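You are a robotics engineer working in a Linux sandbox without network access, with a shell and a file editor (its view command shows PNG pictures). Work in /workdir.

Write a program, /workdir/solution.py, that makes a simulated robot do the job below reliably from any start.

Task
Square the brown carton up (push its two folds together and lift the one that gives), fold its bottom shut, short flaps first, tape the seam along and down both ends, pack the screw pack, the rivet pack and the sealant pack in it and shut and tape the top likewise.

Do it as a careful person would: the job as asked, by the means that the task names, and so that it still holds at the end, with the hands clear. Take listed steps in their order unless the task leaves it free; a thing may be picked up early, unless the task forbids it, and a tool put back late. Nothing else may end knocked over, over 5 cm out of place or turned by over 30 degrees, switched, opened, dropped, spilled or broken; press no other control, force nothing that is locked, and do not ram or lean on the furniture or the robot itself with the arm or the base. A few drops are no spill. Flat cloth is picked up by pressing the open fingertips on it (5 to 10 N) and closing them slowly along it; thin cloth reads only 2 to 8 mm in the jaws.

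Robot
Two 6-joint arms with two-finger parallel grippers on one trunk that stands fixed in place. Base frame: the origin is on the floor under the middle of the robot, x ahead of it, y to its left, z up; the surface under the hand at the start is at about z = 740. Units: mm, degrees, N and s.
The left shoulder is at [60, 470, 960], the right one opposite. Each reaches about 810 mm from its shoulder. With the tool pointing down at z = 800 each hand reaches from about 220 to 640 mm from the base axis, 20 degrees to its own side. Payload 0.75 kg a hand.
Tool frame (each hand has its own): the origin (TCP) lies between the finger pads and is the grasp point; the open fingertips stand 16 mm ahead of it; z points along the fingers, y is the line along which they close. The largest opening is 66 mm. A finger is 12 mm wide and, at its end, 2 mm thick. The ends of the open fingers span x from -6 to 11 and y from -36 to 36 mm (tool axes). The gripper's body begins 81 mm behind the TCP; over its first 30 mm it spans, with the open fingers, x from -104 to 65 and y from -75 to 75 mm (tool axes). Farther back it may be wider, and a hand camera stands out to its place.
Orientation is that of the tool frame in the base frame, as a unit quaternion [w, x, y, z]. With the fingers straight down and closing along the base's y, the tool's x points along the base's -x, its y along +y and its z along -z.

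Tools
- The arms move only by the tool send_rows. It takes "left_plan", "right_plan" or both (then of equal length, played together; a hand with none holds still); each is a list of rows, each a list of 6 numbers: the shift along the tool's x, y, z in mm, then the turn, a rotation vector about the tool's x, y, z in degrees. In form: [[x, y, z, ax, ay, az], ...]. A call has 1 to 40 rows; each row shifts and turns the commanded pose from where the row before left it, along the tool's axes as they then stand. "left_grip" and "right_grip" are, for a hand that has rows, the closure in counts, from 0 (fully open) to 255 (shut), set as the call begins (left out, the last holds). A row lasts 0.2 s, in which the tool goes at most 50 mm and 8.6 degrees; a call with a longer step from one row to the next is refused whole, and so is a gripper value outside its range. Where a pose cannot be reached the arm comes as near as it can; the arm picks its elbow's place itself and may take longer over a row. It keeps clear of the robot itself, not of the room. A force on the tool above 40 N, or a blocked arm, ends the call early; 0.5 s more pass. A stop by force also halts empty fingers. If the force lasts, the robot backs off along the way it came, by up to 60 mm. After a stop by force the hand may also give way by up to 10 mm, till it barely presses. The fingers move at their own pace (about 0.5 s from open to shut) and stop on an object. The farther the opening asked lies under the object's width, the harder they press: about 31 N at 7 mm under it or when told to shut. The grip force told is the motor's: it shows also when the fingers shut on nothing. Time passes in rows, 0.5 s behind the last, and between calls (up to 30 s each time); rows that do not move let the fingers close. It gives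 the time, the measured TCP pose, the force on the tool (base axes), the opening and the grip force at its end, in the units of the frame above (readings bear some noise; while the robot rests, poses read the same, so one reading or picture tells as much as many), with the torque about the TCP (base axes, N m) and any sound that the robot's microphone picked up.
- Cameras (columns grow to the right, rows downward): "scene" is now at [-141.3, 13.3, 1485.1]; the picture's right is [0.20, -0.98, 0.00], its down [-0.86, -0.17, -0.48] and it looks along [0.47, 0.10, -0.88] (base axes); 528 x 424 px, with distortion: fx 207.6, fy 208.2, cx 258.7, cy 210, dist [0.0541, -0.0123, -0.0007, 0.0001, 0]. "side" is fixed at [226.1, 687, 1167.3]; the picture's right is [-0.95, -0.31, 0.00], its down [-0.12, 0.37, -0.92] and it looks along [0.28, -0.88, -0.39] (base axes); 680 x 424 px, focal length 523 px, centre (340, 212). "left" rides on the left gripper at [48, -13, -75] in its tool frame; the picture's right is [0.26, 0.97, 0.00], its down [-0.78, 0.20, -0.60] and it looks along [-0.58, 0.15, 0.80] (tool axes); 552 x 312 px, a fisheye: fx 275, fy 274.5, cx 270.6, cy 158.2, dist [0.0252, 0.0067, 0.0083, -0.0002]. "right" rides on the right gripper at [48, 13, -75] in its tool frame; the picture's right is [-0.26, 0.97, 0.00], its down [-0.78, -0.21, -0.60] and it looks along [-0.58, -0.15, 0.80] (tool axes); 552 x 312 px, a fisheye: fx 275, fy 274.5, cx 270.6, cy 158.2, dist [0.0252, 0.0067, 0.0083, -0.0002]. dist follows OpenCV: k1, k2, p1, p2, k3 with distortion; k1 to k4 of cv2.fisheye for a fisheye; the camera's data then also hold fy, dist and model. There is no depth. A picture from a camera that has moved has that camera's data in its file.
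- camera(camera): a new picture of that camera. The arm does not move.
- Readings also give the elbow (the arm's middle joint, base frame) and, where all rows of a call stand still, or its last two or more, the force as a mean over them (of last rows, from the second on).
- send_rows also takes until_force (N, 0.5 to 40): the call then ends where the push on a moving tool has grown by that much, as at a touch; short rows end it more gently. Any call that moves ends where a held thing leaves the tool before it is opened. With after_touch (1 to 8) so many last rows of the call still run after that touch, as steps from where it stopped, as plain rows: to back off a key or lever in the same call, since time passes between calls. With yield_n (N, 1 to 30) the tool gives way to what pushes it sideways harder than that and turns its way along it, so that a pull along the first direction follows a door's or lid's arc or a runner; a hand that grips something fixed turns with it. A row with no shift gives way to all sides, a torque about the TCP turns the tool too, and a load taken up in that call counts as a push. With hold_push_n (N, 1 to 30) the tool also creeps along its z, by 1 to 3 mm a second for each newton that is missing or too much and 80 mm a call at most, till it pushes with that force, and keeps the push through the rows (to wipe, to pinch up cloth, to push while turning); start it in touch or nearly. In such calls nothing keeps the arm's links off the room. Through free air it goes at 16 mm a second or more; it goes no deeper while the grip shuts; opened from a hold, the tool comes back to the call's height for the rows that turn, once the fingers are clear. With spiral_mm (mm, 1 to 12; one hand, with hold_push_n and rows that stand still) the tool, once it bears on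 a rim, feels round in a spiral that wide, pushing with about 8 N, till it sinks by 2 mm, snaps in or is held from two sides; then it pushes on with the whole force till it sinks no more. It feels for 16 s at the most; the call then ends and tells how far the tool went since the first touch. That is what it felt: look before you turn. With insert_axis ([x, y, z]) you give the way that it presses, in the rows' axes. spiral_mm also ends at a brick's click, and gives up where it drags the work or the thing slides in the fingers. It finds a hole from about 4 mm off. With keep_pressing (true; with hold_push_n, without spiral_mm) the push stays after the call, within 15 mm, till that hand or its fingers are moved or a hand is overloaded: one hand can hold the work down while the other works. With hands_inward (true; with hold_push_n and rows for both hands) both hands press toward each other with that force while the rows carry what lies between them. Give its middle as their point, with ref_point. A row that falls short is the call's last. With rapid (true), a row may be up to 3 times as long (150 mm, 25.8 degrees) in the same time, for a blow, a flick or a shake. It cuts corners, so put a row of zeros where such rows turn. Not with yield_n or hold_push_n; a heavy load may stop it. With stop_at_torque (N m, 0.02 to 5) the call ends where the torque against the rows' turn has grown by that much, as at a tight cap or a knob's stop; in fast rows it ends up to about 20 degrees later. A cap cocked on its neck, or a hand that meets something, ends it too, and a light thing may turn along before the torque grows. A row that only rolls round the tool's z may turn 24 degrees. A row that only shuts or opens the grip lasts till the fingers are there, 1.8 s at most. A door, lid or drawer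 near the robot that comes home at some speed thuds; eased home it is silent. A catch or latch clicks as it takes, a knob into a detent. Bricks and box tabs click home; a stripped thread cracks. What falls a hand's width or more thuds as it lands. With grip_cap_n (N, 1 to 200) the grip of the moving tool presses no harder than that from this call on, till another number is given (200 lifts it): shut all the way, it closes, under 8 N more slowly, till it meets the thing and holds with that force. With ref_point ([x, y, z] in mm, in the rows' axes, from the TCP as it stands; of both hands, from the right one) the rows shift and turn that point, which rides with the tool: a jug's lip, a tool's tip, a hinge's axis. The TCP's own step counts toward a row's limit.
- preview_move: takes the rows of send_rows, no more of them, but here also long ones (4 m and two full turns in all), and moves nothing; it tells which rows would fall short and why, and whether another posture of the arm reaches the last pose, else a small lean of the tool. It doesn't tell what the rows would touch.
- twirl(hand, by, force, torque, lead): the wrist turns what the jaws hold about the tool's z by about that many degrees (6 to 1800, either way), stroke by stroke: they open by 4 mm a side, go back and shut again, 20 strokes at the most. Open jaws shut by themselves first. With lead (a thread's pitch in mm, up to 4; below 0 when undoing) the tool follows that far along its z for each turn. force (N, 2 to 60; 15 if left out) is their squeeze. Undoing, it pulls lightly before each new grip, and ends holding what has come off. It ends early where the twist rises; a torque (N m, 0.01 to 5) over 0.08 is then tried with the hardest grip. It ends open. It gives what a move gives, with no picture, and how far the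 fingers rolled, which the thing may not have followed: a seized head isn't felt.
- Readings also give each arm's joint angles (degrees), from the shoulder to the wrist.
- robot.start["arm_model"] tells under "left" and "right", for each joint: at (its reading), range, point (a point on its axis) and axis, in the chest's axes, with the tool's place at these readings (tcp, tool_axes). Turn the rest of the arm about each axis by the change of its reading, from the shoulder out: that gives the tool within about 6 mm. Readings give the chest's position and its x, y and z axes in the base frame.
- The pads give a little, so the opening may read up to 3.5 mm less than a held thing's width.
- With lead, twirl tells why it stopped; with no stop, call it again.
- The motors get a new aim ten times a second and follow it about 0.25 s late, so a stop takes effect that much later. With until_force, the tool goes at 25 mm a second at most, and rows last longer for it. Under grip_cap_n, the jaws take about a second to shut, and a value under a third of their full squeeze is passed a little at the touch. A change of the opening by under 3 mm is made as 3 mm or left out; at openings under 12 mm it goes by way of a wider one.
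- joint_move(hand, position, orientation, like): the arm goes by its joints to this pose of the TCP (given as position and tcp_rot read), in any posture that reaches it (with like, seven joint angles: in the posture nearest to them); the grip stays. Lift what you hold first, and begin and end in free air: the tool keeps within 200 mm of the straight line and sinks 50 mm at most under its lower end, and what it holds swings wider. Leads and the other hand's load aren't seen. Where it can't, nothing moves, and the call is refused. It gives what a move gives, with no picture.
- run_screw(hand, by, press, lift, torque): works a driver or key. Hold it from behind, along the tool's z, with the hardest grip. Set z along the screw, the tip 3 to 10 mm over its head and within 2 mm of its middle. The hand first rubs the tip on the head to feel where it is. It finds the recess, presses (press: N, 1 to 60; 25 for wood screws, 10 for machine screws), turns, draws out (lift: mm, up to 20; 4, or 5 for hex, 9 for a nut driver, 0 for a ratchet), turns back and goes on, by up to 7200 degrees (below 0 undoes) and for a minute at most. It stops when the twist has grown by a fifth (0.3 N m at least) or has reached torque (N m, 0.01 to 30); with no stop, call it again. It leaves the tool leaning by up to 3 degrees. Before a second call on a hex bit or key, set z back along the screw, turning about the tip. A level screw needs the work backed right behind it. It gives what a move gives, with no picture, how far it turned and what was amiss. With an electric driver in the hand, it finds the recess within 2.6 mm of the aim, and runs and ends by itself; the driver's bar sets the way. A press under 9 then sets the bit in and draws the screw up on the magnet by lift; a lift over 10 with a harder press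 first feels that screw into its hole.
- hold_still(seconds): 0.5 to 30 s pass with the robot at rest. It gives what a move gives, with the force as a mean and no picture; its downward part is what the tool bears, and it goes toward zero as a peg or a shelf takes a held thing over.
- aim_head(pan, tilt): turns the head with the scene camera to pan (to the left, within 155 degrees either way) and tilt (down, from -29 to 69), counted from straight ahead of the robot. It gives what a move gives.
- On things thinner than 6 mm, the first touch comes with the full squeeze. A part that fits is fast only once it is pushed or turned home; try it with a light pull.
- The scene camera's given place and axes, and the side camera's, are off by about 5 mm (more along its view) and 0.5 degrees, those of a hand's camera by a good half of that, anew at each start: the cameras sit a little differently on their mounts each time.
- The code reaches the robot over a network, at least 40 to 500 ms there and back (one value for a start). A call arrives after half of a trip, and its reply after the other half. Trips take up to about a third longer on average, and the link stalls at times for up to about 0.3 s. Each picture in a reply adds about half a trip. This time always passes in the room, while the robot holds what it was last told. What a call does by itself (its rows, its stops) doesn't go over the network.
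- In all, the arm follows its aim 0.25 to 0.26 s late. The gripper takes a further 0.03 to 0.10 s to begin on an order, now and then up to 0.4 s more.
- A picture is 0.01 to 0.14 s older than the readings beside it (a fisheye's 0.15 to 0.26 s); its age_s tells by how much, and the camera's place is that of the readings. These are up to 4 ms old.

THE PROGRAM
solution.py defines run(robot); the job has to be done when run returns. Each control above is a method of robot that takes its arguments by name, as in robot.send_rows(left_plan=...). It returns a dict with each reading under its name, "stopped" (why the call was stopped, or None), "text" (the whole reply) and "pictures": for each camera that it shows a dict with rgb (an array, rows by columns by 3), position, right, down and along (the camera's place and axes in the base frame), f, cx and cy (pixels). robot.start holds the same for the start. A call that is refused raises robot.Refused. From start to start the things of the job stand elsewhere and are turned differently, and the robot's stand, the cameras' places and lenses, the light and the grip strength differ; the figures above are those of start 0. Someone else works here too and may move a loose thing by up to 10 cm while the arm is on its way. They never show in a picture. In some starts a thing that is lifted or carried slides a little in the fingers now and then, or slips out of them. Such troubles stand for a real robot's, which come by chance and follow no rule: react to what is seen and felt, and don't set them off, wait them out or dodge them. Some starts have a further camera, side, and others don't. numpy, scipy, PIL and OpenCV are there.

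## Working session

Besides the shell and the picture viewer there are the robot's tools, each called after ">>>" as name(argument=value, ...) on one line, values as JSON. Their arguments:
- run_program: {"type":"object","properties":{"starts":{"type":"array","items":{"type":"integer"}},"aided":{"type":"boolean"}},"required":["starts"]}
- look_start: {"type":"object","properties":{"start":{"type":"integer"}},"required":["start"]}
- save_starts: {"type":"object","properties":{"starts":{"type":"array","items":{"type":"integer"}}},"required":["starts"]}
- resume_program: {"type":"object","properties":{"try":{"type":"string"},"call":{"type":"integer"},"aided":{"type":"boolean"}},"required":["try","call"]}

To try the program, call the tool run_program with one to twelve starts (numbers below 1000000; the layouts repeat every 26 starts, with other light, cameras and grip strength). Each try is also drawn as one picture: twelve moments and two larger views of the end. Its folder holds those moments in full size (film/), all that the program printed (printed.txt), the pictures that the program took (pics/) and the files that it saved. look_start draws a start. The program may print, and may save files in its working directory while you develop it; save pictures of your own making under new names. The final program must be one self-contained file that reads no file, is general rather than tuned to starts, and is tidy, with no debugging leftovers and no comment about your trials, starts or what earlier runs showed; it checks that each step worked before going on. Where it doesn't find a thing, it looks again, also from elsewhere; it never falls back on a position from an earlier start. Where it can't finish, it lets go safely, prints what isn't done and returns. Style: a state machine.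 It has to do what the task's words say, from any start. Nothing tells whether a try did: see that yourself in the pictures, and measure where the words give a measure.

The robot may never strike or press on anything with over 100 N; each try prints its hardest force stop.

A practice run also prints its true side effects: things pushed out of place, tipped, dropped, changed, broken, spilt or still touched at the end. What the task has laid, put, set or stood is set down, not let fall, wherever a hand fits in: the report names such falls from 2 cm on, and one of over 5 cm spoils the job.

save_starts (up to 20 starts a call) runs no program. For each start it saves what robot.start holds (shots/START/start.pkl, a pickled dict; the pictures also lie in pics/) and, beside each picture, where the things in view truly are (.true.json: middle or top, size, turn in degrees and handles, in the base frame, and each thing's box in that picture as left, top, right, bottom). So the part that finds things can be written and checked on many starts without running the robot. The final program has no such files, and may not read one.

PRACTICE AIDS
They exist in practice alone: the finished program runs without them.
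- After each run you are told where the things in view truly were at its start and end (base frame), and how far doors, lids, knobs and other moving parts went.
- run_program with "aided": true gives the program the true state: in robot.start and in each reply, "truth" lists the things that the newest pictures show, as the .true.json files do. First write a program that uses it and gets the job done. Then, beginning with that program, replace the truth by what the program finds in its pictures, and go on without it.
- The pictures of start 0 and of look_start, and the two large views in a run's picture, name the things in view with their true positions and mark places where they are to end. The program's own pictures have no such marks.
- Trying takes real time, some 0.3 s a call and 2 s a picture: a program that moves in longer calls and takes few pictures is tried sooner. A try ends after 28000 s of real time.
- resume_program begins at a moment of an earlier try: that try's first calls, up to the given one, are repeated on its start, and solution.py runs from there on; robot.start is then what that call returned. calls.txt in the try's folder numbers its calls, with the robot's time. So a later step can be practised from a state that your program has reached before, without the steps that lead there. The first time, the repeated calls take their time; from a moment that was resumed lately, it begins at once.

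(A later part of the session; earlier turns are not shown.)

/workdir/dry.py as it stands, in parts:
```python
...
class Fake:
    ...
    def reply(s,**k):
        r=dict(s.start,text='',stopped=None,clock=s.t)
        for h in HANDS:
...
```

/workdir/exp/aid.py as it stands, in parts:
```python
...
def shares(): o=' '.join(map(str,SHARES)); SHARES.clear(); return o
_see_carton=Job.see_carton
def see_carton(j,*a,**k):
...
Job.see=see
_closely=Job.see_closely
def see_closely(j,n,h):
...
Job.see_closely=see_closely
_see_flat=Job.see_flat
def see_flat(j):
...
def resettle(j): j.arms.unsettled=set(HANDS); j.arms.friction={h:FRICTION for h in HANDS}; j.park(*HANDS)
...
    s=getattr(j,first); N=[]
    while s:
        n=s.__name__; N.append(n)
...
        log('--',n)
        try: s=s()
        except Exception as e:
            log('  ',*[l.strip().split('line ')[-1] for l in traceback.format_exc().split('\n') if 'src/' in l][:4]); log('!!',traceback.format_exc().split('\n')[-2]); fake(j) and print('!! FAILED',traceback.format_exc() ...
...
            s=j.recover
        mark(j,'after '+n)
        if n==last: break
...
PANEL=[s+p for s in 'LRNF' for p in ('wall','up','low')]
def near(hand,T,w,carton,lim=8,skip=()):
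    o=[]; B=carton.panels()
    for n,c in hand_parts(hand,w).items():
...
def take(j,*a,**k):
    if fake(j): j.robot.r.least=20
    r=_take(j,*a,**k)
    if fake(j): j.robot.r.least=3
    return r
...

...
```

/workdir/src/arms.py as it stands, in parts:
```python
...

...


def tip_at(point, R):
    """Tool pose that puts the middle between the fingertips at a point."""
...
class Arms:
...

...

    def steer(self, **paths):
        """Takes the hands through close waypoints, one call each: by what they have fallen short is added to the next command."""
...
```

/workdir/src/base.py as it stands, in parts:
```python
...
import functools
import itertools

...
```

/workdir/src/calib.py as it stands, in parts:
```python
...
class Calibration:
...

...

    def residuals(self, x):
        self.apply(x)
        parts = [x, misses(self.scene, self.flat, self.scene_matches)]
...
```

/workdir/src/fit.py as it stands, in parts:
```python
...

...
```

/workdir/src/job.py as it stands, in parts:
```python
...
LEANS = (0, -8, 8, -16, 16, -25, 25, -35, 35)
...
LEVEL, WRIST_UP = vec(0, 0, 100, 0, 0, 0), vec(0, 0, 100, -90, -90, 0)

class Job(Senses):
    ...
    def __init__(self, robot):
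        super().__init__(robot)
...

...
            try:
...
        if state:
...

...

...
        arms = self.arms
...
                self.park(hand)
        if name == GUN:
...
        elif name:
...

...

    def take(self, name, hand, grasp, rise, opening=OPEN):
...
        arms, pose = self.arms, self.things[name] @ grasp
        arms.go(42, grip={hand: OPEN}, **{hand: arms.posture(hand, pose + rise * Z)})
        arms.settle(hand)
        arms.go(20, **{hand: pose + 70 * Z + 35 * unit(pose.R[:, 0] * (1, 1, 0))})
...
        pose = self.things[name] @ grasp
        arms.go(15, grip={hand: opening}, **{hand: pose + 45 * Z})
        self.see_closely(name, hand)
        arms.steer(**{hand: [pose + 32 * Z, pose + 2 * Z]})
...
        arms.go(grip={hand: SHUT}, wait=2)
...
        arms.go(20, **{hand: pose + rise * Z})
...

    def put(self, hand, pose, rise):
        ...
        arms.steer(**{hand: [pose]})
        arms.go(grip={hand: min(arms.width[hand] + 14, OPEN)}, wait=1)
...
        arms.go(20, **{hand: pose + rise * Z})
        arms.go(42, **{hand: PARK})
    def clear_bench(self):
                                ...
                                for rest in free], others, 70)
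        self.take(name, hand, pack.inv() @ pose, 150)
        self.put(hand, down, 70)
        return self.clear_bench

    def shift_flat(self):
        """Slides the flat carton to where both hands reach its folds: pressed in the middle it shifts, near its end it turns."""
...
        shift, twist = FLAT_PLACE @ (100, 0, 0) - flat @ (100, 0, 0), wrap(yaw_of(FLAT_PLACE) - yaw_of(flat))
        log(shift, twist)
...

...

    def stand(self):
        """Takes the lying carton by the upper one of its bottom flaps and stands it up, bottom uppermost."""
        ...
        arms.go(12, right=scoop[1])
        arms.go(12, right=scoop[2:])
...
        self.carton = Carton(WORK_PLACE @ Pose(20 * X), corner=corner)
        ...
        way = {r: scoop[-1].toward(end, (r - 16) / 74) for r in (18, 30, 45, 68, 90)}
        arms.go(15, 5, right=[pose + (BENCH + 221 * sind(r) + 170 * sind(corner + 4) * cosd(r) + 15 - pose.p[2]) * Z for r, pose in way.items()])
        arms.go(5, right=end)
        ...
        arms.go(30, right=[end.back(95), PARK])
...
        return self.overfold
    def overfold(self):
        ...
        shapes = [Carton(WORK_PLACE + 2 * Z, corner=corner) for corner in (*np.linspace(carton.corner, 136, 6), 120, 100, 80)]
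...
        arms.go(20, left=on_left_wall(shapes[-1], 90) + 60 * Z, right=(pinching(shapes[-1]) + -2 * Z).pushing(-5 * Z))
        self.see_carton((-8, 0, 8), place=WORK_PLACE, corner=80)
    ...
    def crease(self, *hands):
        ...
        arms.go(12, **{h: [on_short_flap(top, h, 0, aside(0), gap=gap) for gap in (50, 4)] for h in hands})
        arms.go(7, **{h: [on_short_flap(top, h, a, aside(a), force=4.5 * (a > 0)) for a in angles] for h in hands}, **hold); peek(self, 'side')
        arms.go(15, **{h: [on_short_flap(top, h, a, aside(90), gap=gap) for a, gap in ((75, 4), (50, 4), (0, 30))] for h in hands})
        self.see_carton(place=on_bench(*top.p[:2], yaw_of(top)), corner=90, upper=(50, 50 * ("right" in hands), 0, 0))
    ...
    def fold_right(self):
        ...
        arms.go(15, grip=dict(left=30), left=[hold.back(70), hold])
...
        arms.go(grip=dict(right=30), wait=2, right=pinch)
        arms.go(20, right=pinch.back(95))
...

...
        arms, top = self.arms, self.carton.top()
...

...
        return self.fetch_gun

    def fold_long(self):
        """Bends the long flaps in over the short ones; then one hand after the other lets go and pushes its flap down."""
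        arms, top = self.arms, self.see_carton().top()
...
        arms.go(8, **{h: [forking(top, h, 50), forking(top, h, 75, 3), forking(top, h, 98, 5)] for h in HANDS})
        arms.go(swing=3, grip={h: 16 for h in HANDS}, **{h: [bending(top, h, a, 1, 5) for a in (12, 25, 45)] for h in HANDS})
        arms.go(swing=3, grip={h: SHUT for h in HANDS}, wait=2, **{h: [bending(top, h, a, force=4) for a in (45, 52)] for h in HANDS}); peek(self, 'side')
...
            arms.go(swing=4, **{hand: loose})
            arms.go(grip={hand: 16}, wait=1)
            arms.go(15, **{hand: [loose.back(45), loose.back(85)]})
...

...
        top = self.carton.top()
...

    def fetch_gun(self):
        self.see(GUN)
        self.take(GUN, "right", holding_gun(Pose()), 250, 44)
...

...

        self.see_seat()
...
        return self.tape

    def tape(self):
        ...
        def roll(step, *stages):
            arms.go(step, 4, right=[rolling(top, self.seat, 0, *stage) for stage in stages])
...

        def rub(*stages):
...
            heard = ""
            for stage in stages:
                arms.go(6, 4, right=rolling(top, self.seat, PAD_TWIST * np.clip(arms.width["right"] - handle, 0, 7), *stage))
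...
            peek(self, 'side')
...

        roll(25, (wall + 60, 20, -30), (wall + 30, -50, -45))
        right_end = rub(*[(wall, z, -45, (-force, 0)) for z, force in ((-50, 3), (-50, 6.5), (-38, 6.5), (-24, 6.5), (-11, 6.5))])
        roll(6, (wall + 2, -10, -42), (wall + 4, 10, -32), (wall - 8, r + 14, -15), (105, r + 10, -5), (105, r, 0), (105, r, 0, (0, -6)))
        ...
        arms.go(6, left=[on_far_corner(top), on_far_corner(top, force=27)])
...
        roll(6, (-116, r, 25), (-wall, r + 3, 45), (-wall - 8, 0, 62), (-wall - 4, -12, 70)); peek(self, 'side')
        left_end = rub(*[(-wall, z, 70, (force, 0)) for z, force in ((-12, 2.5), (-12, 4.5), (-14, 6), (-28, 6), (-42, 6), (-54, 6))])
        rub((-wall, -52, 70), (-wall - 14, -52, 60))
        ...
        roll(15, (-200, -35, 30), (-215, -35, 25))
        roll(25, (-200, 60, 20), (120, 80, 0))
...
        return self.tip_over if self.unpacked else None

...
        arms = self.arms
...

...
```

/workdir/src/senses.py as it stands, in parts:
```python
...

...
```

```bash
cd /workdir && python3 - <<'E'
from ed import *
sub('base','import functools\n','import collections\nimport functools\n')
# ---- senses
sub('senses','def in_clear_view(pixels):','''GAZE = dict(pan=-20, tilt=50)
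BENCH_MIDDLE, GUN_AREA = on_bench(450, -200, 0), on_bench(440, -580, 0) + 29 * Z
PACK_AREAS = ((on_bench(420, 100, 0), 200), (Pose((60, 0, TABLE)), 130), (on_bench(400, -200, 0), 160))


def in_clear_view(pixels):''')
put('senses','survey','''    def look_down(self, hand, place):
        """A picture from a free hand that goes as near over a place as it can, and back."""
        out = (place.p - SHOULDER[hand]) * (1, 1, 0)
        tool = Pose(SHOULDER[hand] + min(np.linalg.norm(out) - 60, 480) * unit(out) + 140 * Z, axes(0.35 * unit(out) - Z, x=-out))
        self.arms.go(42, grip={hand: OPEN}, **{hand: self.arms.posture(hand, tool)})
        view = self.look(hand)
        self.arms.go(42, **{hand: PARK})
        return view

    def views(self, place):
        """Pictures of a place, for as long as more are asked for: from the head, with the head turned to it, and from the hands."""
        yield self.look("scene")
        self.robot.aim_head(pan=heading(place.p + 140 * X), tilt=58)
        view = self.look("scene")
        self.robot.aim_head(**GAZE)
        yield view
        for hand in HANDS:
            if np.abs(self.arms.goal[hand] - PARK).max() < 5:
                yield self.look_down(hand, place)
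''')
put('senses','see_flat','''    def see_flat(self):
        for view in self.views(BENCH_MIDDLE):
            self.flat = search_flat(view)
            if self.flat:
                return self.flat
        raise Trouble("the flat carton is not to be seen")
''')
put('senses','see','''    def see(self, *names):
        """Finds packs or the gun, wherever they lie."""
        areas, missing = ((GUN_AREA, 200),) if GUN in names else PACK_AREAS, list(names)
        for view in self.views(areas[0][0]):
            for name in list(missing):
                pose, share = max((find_thing(view, name, *area, range(-90, 90, 12)) for area in areas), key=lambda found: found[1])
                if share > 0.6:
                    self.things[name] = pose
                    missing.remove(name)
            if not missing:
                return
        raise Trouble(f"the {missing[0]} is not to be seen")
''')
put('senses','see_closely','''    def see_closely(self, name, hand):
        """Whether a thing still lies under the hand that is about to take it."""
        pose, share = find_thing(self.look(hand), name, self.things[name], 40, range(-12, 13, 6))
        there = share > 0.45 and np.linalg.norm(pose.p - self.things[name].p) < 25
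        if there:
            self.things[name] = pose
        return there
''')
put('senses','see_carton','''    def see_carton(self, corners=(0,), **expected):
        """Finds the carton, which has to have the shape that is expected of it."""
        guess = self.carton.but(**expected)
        for view in self.views(guess.place):
            for reach, yaws in ((40, (-4, 0, 4)), (130, range(-24, 25, 6))):
                carton, share = find_carton(view, guess, reach, yaws, corners)
                if share > 0.62:
                    self.carton = carton
                    return carton
        raise Trouble("the carton is not as it should be")

    def recognise(self, shapes, reach, yaws):
        """Of (changes, meaning) finds the changes to the carton that explain its picture best, and tells their meaning."""
        for view in self.views(self.carton.place):
            found = [(*find_carton(view, self.carton.but(**changes), reach, yaws, (-6, 6)), meaning) for changes, meaning in shapes]
            carton, share, meaning = max(found, key=lambda entry: support(view, entry[0]))
            log("      recognise", *[f"{getattr(m, '__name__', m)}:{support(view, c):.0f}/{s:.2f}" for c, s, m in found])
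            if share > 0.62:
                self.carton = carton
                return meaning
        raise Trouble("the carton cannot be made out")
''')
put('senses','calibrate','''    def calibrate(self):
        """Learns the arms' and cameras' errors from pictures of the flat carton, which has to lie still meanwhile."""
        flat = self.see_flat()
        fit = Calibration(self.look("scene"), flat)
        for hand in HANDS:
            for q in self.viewpoints(hand):
                self.arms.move(step=45, **{hand: q})
                fit.add(hand, self.arms.joints(hand), self.look(hand))
                if fit.count(hand) == 6:
                    break
            self.park(hand)
        log(np.array(fit.solve()), fit.zero, fit.flat.p)
        if np.linalg.norm(self.see_flat().p - flat.p) > 8 or min(map(fit.count, HANDS)) < 3:
            raise Trouble("the pictures of the flat carton do not agree")
        self.arms.zero, self.mount, self.scene_error, self.calibrated = fit.zero, fit.mount, fit.scene_error, True
''')
sub('senses','self.mount, self.scene_error = dict(MOUNT), np.zeros(6)','self.mount, self.scene_error, self.calibrated = dict(MOUNT), np.zeros(6), False')
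sub('calib','    def residuals(self, x):\n','''    def count(self, hand):
        return sum(shot[0] == hand for shot in self.shots)

    def residuals(self, x):
''')
open('src/fit.py','a').write('''

def support(view, carton):
    """By how many pixels of a carton's silhouette those that look like cardboard outnumber the others."""
    covered = silhouette(view, [panel.corners() for panel in carton.panels()]) > 0
    return ((2 * view.card_in_glare - 1) * (1 - view.hidden))[covered].sum()
''')
# ---- arms
sub('arms','    def steer(self, **paths):','''    def withdraw(self, hand, back, height):
        """Eases a hand off what it touches, back along its fingers and then up to a height, as far as it can get."""
        pose, way = self.aim(hand), [self.goal[hand]]
        for goal in (pose.back(back / 2), *[pose.back(back) + up * Z for up in np.arange(0, max(height - pose.back(back).p[2], 1), 30)]):
            q = self.solve(hand, goal, way[-1])
            if q is not None and np.abs(q - way[-1]).max() < 70:
                way.append(q)
        self.move(20, **{hand: way})

    def steer(self, **paths):''')
# ---- job
sub('job','''        self.unpacked = list(PACKS)
''','''        self.unpacked, self.seams, self.held, self.gun_home = list(PACKS), 0, None, None

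    def run(self):
        state, visits = self.survey, collections.Counter()
        while state and visits[state] < MOST_VISITS:
            visits[state] += 1
            try:
                state = state()
            except (Trouble, self.robot.Refused) as trouble:
                print(f"{state.__name__}: {trouble}")
                state = self.recover
        if state:
            self.give_up()

    def give_up(self):
        with contextlib.suppress(Trouble, self.robot.Refused):
            self.let_go()
        undone = ["squaring the carton up"] * (self.carton is None) + ["shutting and taping its bottom"] * (self.seams == 0)
        print("Not done:", ", ".join([*undone, *[f"packing the {name}" for name in self.unpacked], "shutting and taping its top"]))

    def let_go(self):
        """Takes the hands off the carton, puts back what they carry and parks them."""
        arms = self.arms
        name, carrier, pose, rise = self.held if self.held and arms.width[self.held[1]] > 10 else [None] * 4
        arms.move(grip={h: max(arms.width[h], 16) for h in HANDS if h != carrier}, wait=1, **arms.goal)
        for hand in sorted(HANDS, key=lambda h: -arms.at(h).p[2]):
            arms.withdraw(hand, 0 if hand == carrier else 80, 1250 if hand == carrier and name == GUN else 1070)
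            if hand != carrier:
                self.park(hand)
        if name == GUN:
            self.lay_gun_down()
        elif name:
            self.put(carrier, pose, rise)
        self.held = None

    def recover(self):
        """After any trouble: lets go, looks how far the job has truly come and goes on from there."""
        self.let_go()
        if self.carton is None:
            return self.clear_bench if self.calibrated else self.survey
        upright = dict(lying=0, corner=90, lower=90 * self.seams)
        shapes = [(dict(upright, upper=(50, 50, 10, 10)), self.fold_long), (dict(upright, upper=SPRUNG), self.shut_again)]
        if self.seams == 0:
            shapes += [(dict(upright, upper=(50, 0, 0, 0)), self.overfold), (dict(lying=1, corner=8, upper=UP), self.shift_flat)]
            shapes += [(dict(upright, corner=corner, upper=UP), self.overfold) for corner in (45, 70, 95, 120)]
            shapes += [(dict(lying=1, corner=corner, upper=UP), self.stand) for corner in (32, 56, 80)]
        elif self.unpacked:
            shapes = [(dict(lying=lying, upper=DOWN, lower=0), state) for lying, state in enumerate((self.tip_over, self.set_upright))]
            shapes += [(dict(upright, upper=UP), self.pack)]
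        else:
            shapes += [(dict(upright, upper=UP), self.fold_top)]
        return self.recognise(shapes, 160, range(-24, 25, 8))

    def survey(self):
        self.robot.aim_head(**GAZE)
        self.park(*HANDS)
        self.arms.move(grip={h: OPEN for h in HANDS})
        self.calibrate()
        return self.clear_bench
''')
sub('base','import functools\n','import contextlib\nimport functools\n')
sub('job','LEVEL, WRIST_UP =','UP, SPRUNG, DOWN = (0, 0, 0, 0), (90, 90, 53, 53), (90, 90, 90, 90)\nSPREAD = dict(right=SHUT, left=OPEN)\nMOST_VISITS = 10\nLEVEL, WRIST_UP =')
put('job','take','''    def take(self, name, hand, grasp, rise, opening=OPEN):
        """Picks a thing up, the tool posed as `grasp` in its frame."""
        arms, pose = self.arms, self.things[name] @ grasp
        arms.go(42, grip={hand: OPEN}, **{hand: arms.posture(hand, pose + rise * Z)})
        arms.settle(hand)
        arms.go(20, **{hand: pose + 70 * Z + 35 * unit(pose.R[:, 0] * (1, 1, 0))})
        check(self.see_closely(name, hand), f"the {name} is no longer where it was")
        pose = self.things[name] @ grasp
        arms.go(15, grip={hand: opening}, **{hand: pose + 45 * Z})
        self.see_closely(name, hand)
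        arms.steer(**{hand: [pose + 32 * Z, pose + 2 * Z]})
        check(np.linalg.norm(arms.at(hand).p - pose.p) < 10, f"the fingers have not got round the {name}")
        arms.go(grip={hand: SHUT}, wait=2)
        self.held = name, hand, pose, rise
        arms.go(20, **{hand: pose + rise * Z})
        check(arms.width[hand] > 10, f"the {name} has not come along")
''')
sub('job','''        arms.go(grip={hand: min(arms.width[hand] + 14, OPEN)}, wait=1)
''','''        arms.go(grip={hand: min(arms.width[hand] + 14, OPEN)}, wait=1)
        self.held = None
''')
sub('job','''        if self.take(name, hand, pack.inv() @ pose, 150):
            self.put(hand, down, 70)
''','''        self.take(name, hand, pack.inv() @ pose, 150)
        self.put(hand, down, 70)
''')
sub('arms','''def tip_at(point, R):''','''def check(condition, otherwise):
    if not condition:
        raise Trouble(otherwise)


def tip_at(point, R):''')
sub('job','''        arms, flat = self.arms, self.see_flat()
''','''        arms, flat, self.carton = self.arms, self.see_flat(), None
''')
sub('job','''        arms.go(grip=dict(right=SHUT), wait=3)
        peek(self, 'side')
''','''        self.pinch("right")
''')
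sub('job','''        arms.go(grip=dict(right=SHUT), wait=3)
        shapes''','''        self.pinch("right")
        shapes''')
sub('job','''        arms.go(grip=dict(left=SHUT), wait=2)
''','''        self.pinch("left")
''')
sub('job','    def stand(self):','''    def pinch(self, hand):
        self.arms.go(grip={hand: SHUT}, wait=3)
        check(1 < self.arms.width[hand] < 8, f"the {hand} hand has missed its flap")

    def stand(self):''')
sub('job','corner = lying.corner + 10','corner = lying.corner + 16')
sub('job','170 * sind(corner + 10) * cosd(r)','170 * sind(corner + 4) * cosd(r)')
sub('job','self.see_carton((-8, 0, 8, 16, 24))','self.see_carton((-16, -8, 0, 8, 16))')
put('job','fold_long','''    def push_long(self, hand, **other_hand):
        arms, top = self.arms, self.carton.top()
        before = on_long_flap(top, hand, 0, SPREAD[hand])
        arms.go(20, grip={hand: SPREAD[hand]}, **{hand: [before + OWN_SIDE[hand] * 60 * top.R[:, 0], before]})
        arms.go(7, **{hand: [on_long_flap(top, hand, a, SPREAD[hand], force=f) for a, f in ((25, 0), (45, 3), (65, 6), (80, 9), (90, 15))]}, **other_hand)

    def keep_shut(self):
        """The left hand stays across the seam and holds both long flaps down."""
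        pose = on_long_flap(self.carton.top(), "right", 90)
        self.arms.go(right=[pose, pose + 100 * Z, PARK])
        self.see_carton(upper=DOWN)
        log("      height", (self.arms.at("left") @ FINGERTIP - self.carton.top().p)[2])
        check((self.arms.at("left") @ FINGERTIP - self.carton.top().p)[2] < 28, "the long flaps have not gone down")
        return self.fetch_gun

    def fold_long(self):
        """Bends the long flaps in over the short ones; then one hand after the other lets go and pushes its flap down."""
        arms, top = self.arms, self.see_carton().top()
        arms.go(20, grip={h: 40 for h in HANDS}, **{h: [arms.posture(h, forking(top, h, -10).back(40)), forking(top, h, -10)] for h in HANDS})
        arms.go(8, **{h: [forking(top, h, 50), forking(top, h, 75, 3), forking(top, h, 98, 5)] for h in HANDS})
        arms.go(swing=3, grip={h: 16 for h in HANDS}, **{h: [bending(top, h, a, 1, 5) for a in (12, 25, 45)] for h in HANDS})
        arms.go(swing=3, grip={h: SHUT for h in HANDS}, wait=2, **{h: [bending(top, h, a, force=4) for a in (45, 52)] for h in HANDS}); peek(self, 'side')
        make_way = [bending(top, "left", a, force=8).pushing(f * top.R[:, 1]) for a, f in ((48, 1), (40, 3), (25, 3), (20, 1), (20, 0))]
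        for hand, other_hand in (("right", dict(left=make_way)), ("left", {})):
            loose = bending(top, hand, 35) + 6 * Z
            arms.go(swing=4, **{hand: loose})
            arms.go(grip={hand: 16}, wait=1)
            arms.go(15, **{hand: [loose.back(45), loose.back(85)]})
            self.push_long(hand, **other_hand)
        return self.keep_shut

    def shut_again(self):
        """Pushes long flaps down that have been shut before."""
        top = self.carton.top()
        for hand in SPREAD:
            self.arms.go(**{hand: self.arms.posture(hand, on_long_flap(top, hand, 0) + top.R @ (OWN_SIDE[hand] * 90, 0, 70))})
            self.push_long(hand)
        return self.keep_shut
''')
put('job','fetch_gun','''    def fetch_gun(self):
        self.see(GUN)
        self.take(GUN, "right", holding_gun(Pose()), 250, 44)
        if self.gun_home is None or np.linalg.norm(self.things[GUN].p - self.gun_home.p) > 35:
            self.gun_home = self.things[GUN]
        return self.seat_gun

    def seat_gun(self):
        """The gun droops in the fingers: its nose is propped on the bench while the hand turns square to it."""
        def prop(step, swing, *stages):
            self.arms.go(step, swing, right=[self.arms.posture("right", propping_gun(*stage), LEVEL) for stage in stages])

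        self.see_seat()
        prop(25, 6, (45, 40, 70))
        prop(10, 4, (45, 40), (45, 25), (45, 10), (48, 0), (60, 0))
        prop(25, 6, (75, 0, 30), (90, 0, 140))
        check(abs(self.see_seat()[0]) < 14, "the tape gun sits askew in the fingers")
        return self.tape
''')
sub('job','''            """On a wall the push twists the gun between the fingers; their opening tells by how much."""
            for stage in stages:
                arms.go(6, 4, right=rolling(top, self.seat, PAD_TWIST * np.clip(arms.width["right"] - handle, 0, 7), *stage)); peek(self, 'side')
''','''            """Tells whether tape was heard to run. The push on a wall twists the gun between the fingers; their opening shows how much."""
            heard = ""
            for stage in stages:
                arms.go(6, 4, right=rolling(top, self.seat, PAD_TWIST * np.clip(arms.width["right"] - handle, 0, 7), *stage))
                heard += arms.heard
            peek(self, 'side')
            return "rip" in heard
''')
sub('job','''right=[rolling(top, self.seat, 0, *stage) for stage in stages])
''','''right=[rolling(top, self.seat, 0, *stage) for stage in stages])
            return "rip" in arms.heard
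''')
sub('job','        rub(*[(wall, z, -45,','        right_end = rub(*[(wall, z, -45,')
sub('job','        roll(12, (-112, r, 20, (0, -6))); peek(self, \'side\')','        seam = roll(12, (-112, r, 20, (0, -6)))')
sub('job','        rub(*[(-wall, z, 70,','        left_end = rub(*[(-wall, z, 70,')
sub('job','''        roll(25, (-200, 60, 20), (120, 80, 0))
        return self.return_gun
''','''        roll(25, (-200, 60, 20), (120, 80, 0))
        self.lay_gun_down()
        log("      taped", right_end, seam, left_end); inspect(self)
        holds = self.recognise([(dict(upper=DOWN), True), (dict(upper=SPRUNG), False)], 60, (-6, 0, 6))
        self.see_carton(corner=90)
        if not (right_end and seam and left_end and holds):
            return self.shut_again
        self.seams += 1
        return self.tip_over if self.unpacked else None
''')
put('job','return_gun','''    def lay_gun_down(self):
        arms = self.arms
        arms.go(25, 6, right=arms.posture("right", propping_gun(90, 0, 200), LEVEL))
        pose = holding_gun(self.gun_home, *np.clip(self.see_seat(), -20, 20))
        arms.go(25, 6, right=arms.posture("right", pose + 240 * Z))
        arms.go(10, right=pose + 2 * Z)
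        arms.go(grip=dict(right=44), wait=2)
        self.held = None
        arms.go(right=[pose + 120 * Z, PARK])
''')
sub('job','''        if self.take(name, "right", pack.inv() @ pose, 70):
            self.arms.go(30, right=Pose((150, -200, TABLE + 200), pose.R))
            self.put("right", place @ inside(*way), 215)
            self.unpacked.remove(name)
''','''        self.take(name, "right", pack.inv() @ pose, 70)
        self.arms.go(30, right=Pose((150, -200, TABLE + 200), pose.R))
        self.put("right", place @ inside(*way), 215)
        self.unpacked.remove(name)
        self.look_down("right", place)
''')
sub('job','upper=[0] * 4','upper=UP')
sub('job',"; peek(self, 'side')\n        arms.go(12, right=scoop[2:]); peek(self, 'side')","\n        arms.go(12, right=scoop[2:])")
sub('job','''        for part in (shapes[:6], shapes[6:]):
          arms.go(8, left=[on_left_wall(shape) for shape in part], right=[pinching(shape) for shape in part]); peek(self, 'side')
''','''        arms.go(8, left=[on_left_wall(shape) for shape in shapes], right=[pinching(shape) for shape in shapes])
''')
# ---- harness
s=open('exp/aid.py').read(); a=s.index('def play('); b=s.index('PANEL=')
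s=s[:a]+'''def play(j,first,last=None,most=4):
    s=getattr(j,first); N=[]
    while s:
        n=s.__name__; N.append(n)
        if N.count(n)>(most if n in('recover','shut_again') else 9): log('!! gave up'); j.give_up(); break
        log('--',n)
        try: s=s()
        except Exception as e:
            log('  ',*[l.strip().split('line ')[-1] for l in traceback.format_exc().split('\\n') if 'src/' in l][:4]); log('!!',traceback.format_exc().split('\\n')[-2]); fake(j) and print('!! FAILED',traceback.format_exc()[-300:]); peek(j,'scene','side')
            if fake(j) or not isinstance(e,(Trouble,j.robot.Refused)): break
            s=j.recover
        mark(j,'after '+n)
        if n==last: break
    if not s: log('!! DONE')
'''+s[b:]
s=s.replace("    r=_take(j,*a,**k); log('      take',r)\n","    r=_take(j,*a,**k)\n")+'''
dev.inspect=inspect
_rec=Job.recognise
def recognise(j,shapes,*a):
    if fake(j): return shapes[0][1]
    try: return _rec(j,shapes,*a)
    finally: shares(); tell(j)
Job.recognise=recognise
'''
open('exp/aid.py','w').write(s)
E
cat > solution.py <<'E'
import sys; sys.path.insert(0,'/workdir/exp')
from aid import *
def run(robot):
    j=begin(robot,('084_start31',138)); j.see(*PACKS); play(j,'stand'); play(j,'shut_again','keep_shut'); j.let_go()
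    for h in HANDS:
        for p in (BENCH_MIDDLE,GUN_AREA,PACK_AREAS[0][0]): j.look_down(h,p)
E
timeout 400 ./dry.py 2>&1 | tail -22 | cut -c1-200
```

```text
Not done: shutting and taping its bottom, packing the screw pack, packing the rivet pack, packing the sealant pack, shutting and taping its top
dry ok, time 959
```

```bash
cd /workdir && sed -i "s/text='',stopped/text='heard rip',stopped/" dry.py && timeout 400 ./dry.py 2>&1 | tail -12 | cut -c1-200; cp whole.py solution.py
```

```text
t311 !! right table 13 lowest 846
t313 !! right table 13 lowest 846
t351 !! right table 11 lowest 844
t352 !! right table 11 lowest 844
t386 !! right table 8 lowest 841
t388 !! right table 8 lowest 841
dry ok, time 666
```

>>> run_program(starts=[31,34,35,28,27,29], aided=true)

```text
start 31: the program ran to its end; ended at 627 s after 295 calls; force stops 0; side effects: parcel screws is still touched; parcel rivets is still touched; parcel sealant is still touched; picture: runs/085_start31/film.png
truly, at the start (base frame, mm): brown carton middle [507.0, -209.0, 742.0], turned -95.0 degrees; screw pack middle [311.0, 74.0, 760.0], turned 59.0 degrees; brown carton inside top [462.0, -205.0, 828.0], turned -95.0 degrees; rivet pack middle [382.0, 189.0, 758.0], turned -88.0 degrees; sealant pack middle [483.0, 64.0, 757.0], turned -86.0 degrees; brown carton left bottom flap middle [420.0, -166.0, 749.0], turned to 0.0 degrees (shut 90.0, open 0.0); brown carton front bottom flap middle [413.0, -201.0, 742.0], turned to 0.0 degrees (shut 90.0, open 0.0); brown carton left wall middle [510.0, -174.0, 749.0], turned to 2.0 degrees (shut 90.0, open 0.0); brown carton back bottom flap middle [399.0, -370.0, 752.0], turned to 0.0 degrees (shut 90.0, open 0.0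); brown carton back wall middle [493.0, -378.0, 752.0], turned to 178.0 degrees (shut 90.0, open 0.0); brown carton right bottom flap middle [400.0, -406.0, 745.0], turned to -0.0 degrees (shut 90.0, open 0.0); brown carton left top flap middle [599.0, -181.0, 749.0], turned to 0.0 degrees (shut 90.0, open 0.0); brown carton front top flap middle [600.0, -216.0, 742.0], turned to 0.0 degrees (shut 90.0, open 0.0); brown carton back top flap middle [586.0, -386.0, 752.0], turned to 0.0 degrees (shut 90.0, open 0.0); carton leaflet middle [744.0, -62.0, 873.0], turned -72.0 degrees; red tape gun middle [459.0, -568.0, 769.0], turned 3.0 degrees
truly, at the end (base frame, mm): brown carton middle [409.0, -169.0, 876.0], turned -76.0 degrees; screw pack middle [81.0, -91.0, 853.0], turned 90.0 degrees; brown carton inside top [493.0, -148.0, 921.0], turned -76.0 degrees; rivet pack middle [82.0, -1.0, 851.0], turned -90.0 degrees; sealant pack middle [78.0, 90.0, 850.0], turned -90.0 degrees; brown carton right bottom flap middle [512.0, -225.0, 923.0], turned to 90.0 degrees (shut 90.0, open 0.0); brown carton right wall middle [523.0, -267.0, 876.0], turned to 89.8 degrees (shut 90.0, open 0.0); brown carton front bottom flap middle [451.0, -159.0, 927.0], turned to 90.2 degrees (shut 90.0, open 0.0); red tape gun middle [494.0, -593.0, 794.0], turned 67.0 degrees; brown carton back bottom flap middle [535.0, -138.0, 927.0], turned to 90.2 degrees (shut 90.0, open 0.0)
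truly, parts that move: brown carton left bottom flap turns from 90 (shut) to 0 (open) degrees: 0 at the start, 0 to 96.6 on the way, 90 at the end; brown carton front bottom flap turns from 90 (shut) to 0 (open) degrees: 0 at the start, -0.1 to 90.3 on the way, 90.2 at the end; brown carton left wall turns from 90 (shut) to 0 (open) degrees: 2 at the start, 2 to 90.8 on the way, 89.8 at the end; brown carton back bottom flap turns from 90 (shut) to 0 (open) degrees: 0 at the start, -7.6 to 90.3 on the way, 90.2 at the end; brown carton back wall turns from 90 (shut) to 0 (open) degrees: 178 at the start, 89.2 to 178 on the way, 90.2 at the end; brown carton right bottom flap turns from 90 (shut) to 0 (open) degrees: -0 at the start, -0 to 100.6 on the way, 90 at the end; brown carton left top flap turns from 90 (shut) to 0 (open) degrees: 0 at the start, -0.1 to 0 on the way, -0.1 at the end; brown carton front top flap turns from 90 (shut) to 0 (open) degrees: 0 at the start, -6.2 to 3.9 on the way, -0.8 at the end
Not done: shutting and taping its bottom, packing the screw pack, packing the rivet pack, packing the sealant pack, shutting and taping its top

start 34: the program ran to its end; ended at 541 s after 266 calls; force stops 0; side effects: parcel screws is still touched; parcel rivets is still touched; parcel sealant is still touched; picture: runs/085_start34/film.png
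truly, at the start (base frame, mm): brown carton middle [357.0, -176.0, 742.0], turned -82.0 degrees; screw pack middle [309.0, 74.0, 760.0], turned 51.0 degrees; brown carton inside top [313.0, -182.0, 828.0], turned -82.0 degrees; rivet pack middle [396.0, 177.0, 758.0], turned -101.0 degrees; sealant pack middle [517.0, 76.0, 757.0], turned 70.0 degrees; brown carton back top flap middle [474.0, -331.0, 752.0], turned to 0.0 degrees (shut 90.0, open 0.0); brown carton back wall middle [381.0, -344.0, 752.0], turned to 178.0 degrees (shut 90.0, open 0.0); brown carton back bottom flap middle [288.0, -358.0, 752.0], turned to 0.0 degrees (shut 90.0, open 0.0); brown carton front top flap middle [450.0, -163.0, 742.0], turned to 0.0 degrees (shut 90.0, open 0.0); brown carton left top flap middle [441.0, -128.0, 749.0], turned to 0.0 degrees (shut 90.0, open 0.0); brown carton left wall middle [352.0, -141.0, 749.0], turned to 2.0 degrees (shut 90.0, open 0.0); brown carton front bottom flap middle [264.0, -189.0, 742.0], turned to 0.0 degrees (shut 90.0, open 0.0); red tape gun middle [409.0, -575.0, 769.0], turned -1.0 degrees; brown carton left bottom flap middle [263.0, -154.0, 749.0], turned to 0.0 degrees (shut 90.0, open 0.0); orange crew t-shirt middle [733.0, -553.0, 784.0], its own corners (two of the hem, then the upper outer ends) [[827.0, -545.0, 743.0], [723.0, -572.0, 742.0], [814.0, -424.0, 752.0], [802.0, -612.0, 741.0]], the middle of its top edge [623.0, -521.0, 744.0], 12% lying open; carton leaflet middle [752.0, 0.0, 873.0], turned -93.0 degrees
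truly, at the end (base frame, mm): screw pack middle [83.0, -95.0, 853.0], turned 89.0 degrees; rivet pack middle [81.0, -5.0, 851.0], turned -90.0 degrees; sealant pack middle [79.0, 84.0, 850.0], turned 89.0 degrees; red tape gun middle [409.0, -575.0, 769.0], turned -1.0 degrees
truly, parts that move: brown carton back top flap turns from 90 (shut) to 0 (open) degrees: 0 at the start, -0.2 to 3.2 on the way, 1.1 at the end; brown carton back wall turns from 90 (shut) to 0 (open) degrees: 178 at the start, 90 to 178 on the way, 93.3 at the end; brown carton back bottom flap turns from 90 (shut) to 0 (open) degrees: 0 at the start, -8.6 to 1.2 on the way, -0 at the end; brown carton front top flap turns from 90 (shut) to 0 (open) degrees: 0 at the start, -2.8 to 1.5 on the way, -0.2 at the end; brown carton left top flap turns from 90 (shut) to 0 (open) degrees: 0 at the start, -0.3 to 0 on the way, -0.3 at the end; brown carton left wall turns from 90 (shut) to 0 (open) degrees: 2 at the start, 2 to 90 on the way, 86.7 at the end; brown carton front bottom flap turns from 90 (shut) to 0 (open) degrees: 0 at the start, -4.5 to 0.5 on the way, -4.5 at the end; brown carton left bottom flap turns from 90 (shut) to 0 (open) degrees: 0 at the start, 0 to 63.1 on the way, 34.3 at the end
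Not done: shutting and taping its bottom, packing the screw pack, packing the rivet pack, packing the sealant pack, shutting and taping its top

start 35: the program ran to its end; ended at 487 s after 262 calls; force stops 0; side effects: parcel screws is still touched; parcel rivets is still touched; parcel sealant is still touched; picture: runs/085_start35/film.png
truly, at the start (base frame, mm): brown carton middle [413.0, -271.0, 742.0], turned -85.0 degrees; screw pack middle [304.0, -30.0, 760.0], turned 162.0 degrees; brown carton inside top [369.0, -275.0, 828.0], turned -85.0 degrees; rivet pack middle [426.0, 76.0, 758.0], turned -80.0 degrees; sealant pack middle [516.0, -46.0, 757.0], turned -14.0 degrees; brown carton back wall middle [427.0, -441.0, 752.0], turned to 178.0 degrees (shut 90.0, open 0.0); brown carton back bottom flap middle [334.0, -448.0, 752.0], turned to 0.0 degrees (shut 90.0, open 0.0); brown carton front bottom flap middle [320.0, -279.0, 742.0], turned to 0.0 degrees (shut 90.0, open 0.0); brown carton left wall middle [410.0, -236.0, 749.0], turned to 2.0 degrees (shut 90.0, open 0.0); brown carton left bottom flap middle [321.0, -244.0, 749.0], turned to 0.0 degrees (shut 90.0, open 0.0); brown carton right wall middle [430.0, -476.0, 745.0], turned to 2.0 degrees (shut 90.0, open 0.0); brown carton right bottom flap middle [340.0, -483.0, 745.0], turned to -0.0 degrees (shut 90.0, open 0.0); brown carton back top flap middle [521.0, -433.0, 752.0], turned to 0.0 degrees (shut 90.0, open 0.0); brown carton front top flap middle [507.0, -264.0, 742.0], turned to 0.0 degrees (shut 90.0, open 0.0); brown carton left top flap middle [500.0, -229.0, 749.0], turned to 0.0 degrees (shut 90.0, open 0.0); brown carton right top flap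 middle [520.0, -468.0, 745.0], turned to -0.0 degrees (shut 90.0, open 0.0)
truly, at the end (base frame, mm): screw pack middle [70.0, -91.0, 853.0], turned 89.0 degrees; rivet pack middle [78.0, -4.0, 851.0], turned -90.0 degrees; sealant pack middle [74.0, 92.0, 850.0], turned -91.0 degrees; red tape gun middle [409.0, -651.0, 769.0], turned -1.0 degrees
truly, parts that move: brown carton back wall turns from 90 (shut) to 0 (open) degrees: 178 at the start, 88.5 to 178 on the way, 92.3 at the end; brown carton back bottom flap turns from 90 (shut) to 0 (open) degrees: 0 at the start, -8.5 to 1.2 on the way, -0.8 at the end; brown carton front bottom flap turns from 90 (shut) to 0 (open) degrees: 0 at the start, -5.1 to 0.7 on the way, -5 at the end; brown carton left wall turns from 90 (shut) to 0 (open) degrees: 2 at the start, 2 to 91.5 on the way, 87.7 at the end; brown carton left bottom flap turns from 90 (shut) to 0 (open) degrees: 0 at the start, 0 to 89 on the way, 41.7 at the end; brown carton right wall turns from 90 (shut) to 0 (open) degrees: 2 at the start, 2 to 91.5 on the way, 87.7 at the end; brown carton right bottom flap turns from 90 (shut) to 0 (open) degrees: -0 at the start, -0 to 82.2 on the way, 42.3 at the end; brown carton back top flap turns from 90 (shut) to 0 (open) degrees: 0 at the start, -0.6 to 1.8 on the way, 0.8 at the end
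Not done: shutting and taping its bottom, packing the screw pack, packing the rivet pack, packing the sealant pack, shutting and taping its top

start 28: the program ran to its end; ended at 533 s after 263 calls; force stops 0; side effects: parcel screws is still touched; parcel rivets is still touched; parcel sealant is still touched; picture: runs/085_start28/film.png
truly, at the start (base frame, mm): brown carton middle [519.0, -160.0, 742.0], turned -111.0 degrees; screw pack middle [329.0, 69.0, 760.0], turned 140.0 degrees; brown carton inside top [478.0, -145.0, 828.0], turned -111.0 degrees; rivet pack middle [476.0, 123.0, 758.0], turned -118.0 degrees; sealant pack middle [469.0, 36.0, 757.0], turned -80.0 degrees; brown carton back bottom flap middle [372.0, -286.0, 752.0], turned to 0.0 degrees (shut 90.0, open 0.0); brown carton right bottom flap middle [363.0, -321.0, 745.0], turned to -0.0 degrees (shut 90.0, open 0.0); brown carton front bottom flap middle [432.0, -127.0, 742.0], turned to 0.0 degrees (shut 90.0, open 0.0); brown carton back wall middle [460.0, -319.0, 752.0], turned to 178.0 degrees (shut 90.0, open 0.0); brown carton left bottom flap middle [448.0, -96.0, 749.0], turned to 0.0 degrees (shut 90.0, open 0.0); brown carton left wall middle [532.0, -127.0, 749.0], turned to 2.0 degrees (shut 90.0, open 0.0); brown carton back top flap middle [548.0, -352.0, 752.0], turned to 0.0 degrees (shut 90.0, open 0.0); brown carton front top flap middle [607.0, -193.0, 742.0], turned to 0.0 degrees (shut 90.0, open 0.0); brown carton left top flap middle [616.0, -159.0, 749.0], turned to 0.0 degrees (shut 90.0, open 0.0)
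truly, at the end (base frame, mm): brown carton middle [382.0, -476.0, 745.0], turned -45.0 degrees; screw pack middle [76.0, -91.0, 853.0], turned 90.0 degrees; rivet pack middle [80.0, 87.0, 851.0], turned -89.0 degrees; sealant pack middle [76.0, -3.0, 850.0], turned -90.0 degrees; brown carton back wall middle [376.0, -483.0, 918.0], turned to 90.1 degrees (shut 90.0, open 0.0); brown carton back top flap middle [442.0, -417.0, 923.0], turned to -0.1 degrees (shut 90.0, open 0.0); brown carton back bottom flap middle [310.0, -548.0, 906.0], turned to 9.6 degrees (shut 90.0, open 0.0); brown carton left bottom flap middle [282.0, -463.0, 828.0], turned to 75.6 degrees (shut 90.0, open 0.0); brown carton left wall middle [293.0, -393.0, 831.0], turned to 89.9 degrees (shut 90.0, open 0.0); brown carton right bottom flap middle [395.0, -577.0, 828.0], turned to 75.7 degrees (shut 90.0, open 0.0); brown carton right wall middle [465.0, -566.0, 831.0], turned to 89.9 degrees (shut 90.0, open 0.0); brown carton left top flap middle [357.0, -330.0, 836.0], turned to -0.1 degrees (shut 90.0, open 0.0); brown carton right top flap middle [529.0, -502.0, 836.0], turned to 0.2 degrees (shut 90.0, open 0.0); brown carton front top flap middle [449.0, -410.0, 750.0], turned to 0.7 degrees (shut 90.0, open 0.0); brown carton front bottom flap middle [316.0, -542.0, 746.0], turned to 8.8 degrees (shut 90.0, open 0.0); red tape gun middle [483.0, -620.0, 769.0], turned 13.0 degrees
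truly, parts that move: brown carton back bottom flap turns from 90 (shut) to 0 (open) degrees: 0 at the start, -8 to 29 on the way, 9.6 at the end; brown carton right bottom flap turns from 90 (shut) to 0 (open) degrees: -0 at the start, -0 to 99.4 on the way, 75.7 at the end; brown carton front bottom flap turns from 90 (shut) to 0 (open) degrees: 0 at the start, -0.1 to 30.8 on the way, 8.8 at the end; brown carton back wall turns from 90 (shut) to 0 (open) degrees: 178 at the start, 87.9 to 178 on the way, 90.1 at the end; brown carton left bottom flap turns from 90 (shut) to 0 (open) degrees: 0 at the start, 0 to 102.3 on the way, 75.6 at the end; brown carton left wall turns from 90 (shut) to 0 (open) degrees: 2 at the start, 2 to 92.1 on the way, 89.9 at the end; brown carton back top flap turns from 90 (shut) to 0 (open) degrees: 0 at the start, -0.7 to 1.8 on the way, -0.1 at the end; brown carton front top flap turns from 90 (shut) to 0 (open) degrees: 0 at the start, -1.4 to 1.4 on the way, 0.7 at the end
Not done: shutting and taping its bottom, packing the screw pack, packing the rivet pack, packing the sealant pack, shutting and taping its top

start 27: the program ran to its end; ended at 280 s after 183 calls; force stops 0; side effects: parcel screws is still touched; parcel rivets is still touched; picture: runs/085_start27/film.png
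truly, at the start (base frame, mm): brown carton middle [392.0, -99.0, 742.0], turned -58.0 degrees; screw pack middle [377.0, 96.0, 760.0], turned -120.0 degrees; brown carton inside top [354.0, -122.0, 828.0], turned -58.0 degrees; rivet pack middle [428.0, 209.0, 758.0], turned -78.0 degrees; sealant pack middle [591.0, 114.0, 757.0], turned -32.0 degrees; brown carton back bottom flap middle [402.0, -292.0, 752.0], turned to 0.0 degrees (shut 90.0, open 0.0); brown carton back wall middle [482.0, -243.0, 752.0], turned to 178.0 degrees (shut 90.0, open 0.0); brown carton right bottom flap middle [424.0, -320.0, 745.0], turned to -0.0 degrees (shut 90.0, open 0.0); brown carton right wall middle [500.0, -273.0, 745.0], turned to 2.0 degrees (shut 90.0, open 0.0); brown carton front bottom flap middle [312.0, -148.0, 742.0], turned to 0.0 degrees (shut 90.0, open 0.0); brown carton back top flap middle [561.0, -194.0, 752.0], turned to 0.0 degrees (shut 90.0, open 0.0); brown carton left bottom flap middle [297.0, -116.0, 749.0], turned to 0.0 degrees (shut 90.0, open 0.0); brown carton left wall middle [374.0, -69.0, 749.0], turned to 2.0 degrees (shut 90.0, open 0.0); brown carton right top flap middle [577.0, -225.0, 745.0], turned to -0.0 degrees (shut 90.0, open 0.0); brown carton left top flap middle [450.0, -21.0, 749.0], turned to 0.0 degrees (shut 90.0, open 0.0); brown carton front top flap middle [472.0, -49.0, 742.0], turned to 0.0 degrees (shut 90.0, open 0.0)
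truly, at the end (base frame, mm): brown carton middle [392.0, -99.0, 742.0], turned -58.0 degrees; screw pack middle [76.0, -89.0, 853.0], turned -90.0 degrees; brown carton inside top [354.0, -122.0, 828.0], turned -58.0 degrees; rivet pack middle [77.0, 1.0, 851.0], turned -90.0 degrees; sealant pack middle [591.0, 114.0, 757.0], turned -32.0 degrees; red tape gun middle [428.0, -514.0, 769.0], turned 1.0 degrees
truly, parts that move: brown carton back bottom flap turns from 90 (shut) to 0 (open) degrees: 0 at the start, 0 to 0 on the way, 0 at the end; brown carton back wall turns from 90 (shut) to 0 (open) degrees: 178 at the start, 178 to 178 on the way, 178 at the end; brown carton right bottom flap turns from 90 (shut) to 0 (open) degrees: -0 at the start, -0 to -0 on the way, -0 at the end; brown carton right wall turns from 90 (shut) to 0 (open) degrees: 2 at the start, 2 to 2 on the way, 2 at the end; brown carton front bottom flap turns from 90 (shut) to 0 (open) degrees: 0 at the start, 0 to 0 on the way, 0 at the end; brown carton back top flap turns from 90 (shut) to 0 (open) degrees: 0 at the start, 0 to 0 on the way, 0 at the end; brown carton left bottom flap turns from 90 (shut) to 0 (open) degrees: 0 at the start, 0 to 0 on the way, 0 at the end; brown carton left wall turns from 90 (shut) to 0 (open) degrees: 2 at the start, 2 to 2 on the way, 2 at the end
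/workdir/src/view.py:84: RuntimeWarning: divide by zero encountered in divide
  return np.clip((value - zero) / (one - zero), 0, 1)
/workdir/src/view.py:84: RuntimeWarning: invalid value encountered in divide
  return np.clip((value - zero) / (one - zero), 0, 1)
Not done: squaring the carton up, shutting and taping its bottom, packing the screw pack, packing the rivet pack, packing the sealant pack, shutting and taping its top

start 29: the program ran to its end; ended at 893 s after 425 calls; force stops 0; side effects: parcel screws is still touched; parcel rivets is still touched; parcel sealant is still touched; picture: runs/085_start29/film.png
truly, at the start (base frame, mm): screw pack middle [387.0, 134.0, 760.0], turned -93.0 degrees; brown carton inside top [451.0, -110.0, 828.0], turned -120.0 degrees; rivet pack middle [421.0, 228.0, 758.0], turned -92.0 degrees; sealant pack middle [520.0, 119.0, 757.0], turned 143.0 degrees; brown carton left bottom flap middle [429.0, -57.0, 749.0], turned to 0.0 degrees (shut 90.0, open 0.0); brown carton front bottom flap middle [408.0, -86.0, 742.0], turned to 0.0 degrees (shut 90.0, open 0.0); brown carton back bottom flap middle [323.0, -233.0, 752.0], turned to 0.0 degrees (shut 90.0, open 0.0); brown carton left wall middle [507.0, -102.0, 749.0], turned to 2.0 degrees (shut 90.0, open 0.0); brown carton back wall middle [405.0, -280.0, 752.0], turned to 178.0 degrees (shut 90.0, open 0.0); brown carton left top flap middle [585.0, -147.0, 749.0], turned to 0.0 degrees (shut 90.0, open 0.0); brown carton front top flap middle [571.0, -179.0, 742.0], turned to 0.0 degrees (shut 90.0, open 0.0); brown carton back top flap middle [486.0, -326.0, 752.0], turned to 0.0 degrees (shut 90.0, open 0.0)
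truly, at the end (base frame, mm): brown carton middle [353.0, -175.0, 876.0], turned -90.0 degrees; screw pack middle [75.0, -89.0, 853.0], turned -90.0 degrees; brown carton inside top [439.0, -176.0, 921.0], turned -90.0 degrees; rivet pack middle [78.0, 1.0, 851.0], turned -90.0 degrees; sealant pack middle [77.0, 91.0, 850.0], turned 90.0 degrees; brown carton right bottom flap middle [439.0, -255.0, 923.0], turned to 90.0 degrees (shut 90.0, open 0.0); brown carton right wall middle [439.0, -298.0, 876.0], turned to 89.6 degrees (shut 90.0, open 0.0); brown carton front bottom flap middle [396.0, -175.0, 927.0], turned to 90.3 degrees (shut 90.0, open 0.0); brown carton back bottom flap middle [483.0, -177.0, 927.0], turned to 90.3 degrees (shut 90.0, open 0.0); red tape gun middle [471.0, -536.0, 769.0], turned 9.0 degrees; brown carton right top flap middle [438.0, -298.0, 787.0], turned to 0.2 degrees (shut 90.0, open 0.0)
truly, parts that move: brown carton left bottom flap turns from 90 (shut) to 0 (open) degrees: 0 at the start, 0 to 91.2 on the way, 90 at the end; brown carton front bottom flap turns from 90 (shut) to 0 (open) degrees: 0 at the start, -2.8 to 90.3 on the way, 90.3 at the end; brown carton back bottom flap turns from 90 (shut) to 0 (open) degrees: 0 at the start, -7.9 to 90.3 on the way, 90.3 at the end; brown carton left wall turns from 90 (shut) to 0 (open) degrees: 2 at the start, 2 to 90.4 on the way, 89.6 at the end; brown carton back wall turns from 90 (shut) to 0 (open) degrees: 178 at the start, 89.6 to 178 on the way, 90.4 at the end; brown carton left top flap turns from 90 (shut) to 0 (open) degrees: 0 at the start, -0.1 to 0 on the way, -0.1 at the end; brown carton front top flap turns from 90 (shut) to 0 (open) degrees: 0 at the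 start, -3 to 3.7 on the way, -0.3 at the end; brown carton back top flap turns from 90 (shut) to 0 (open) degrees: 0 at the start, -1.4 to 3.9 on the way, 3.2 at the end
Not done: shutting and taping its bottom, packing the screw pack, packing the rivet pack, packing the sealant pack, shutting and taping its top
```

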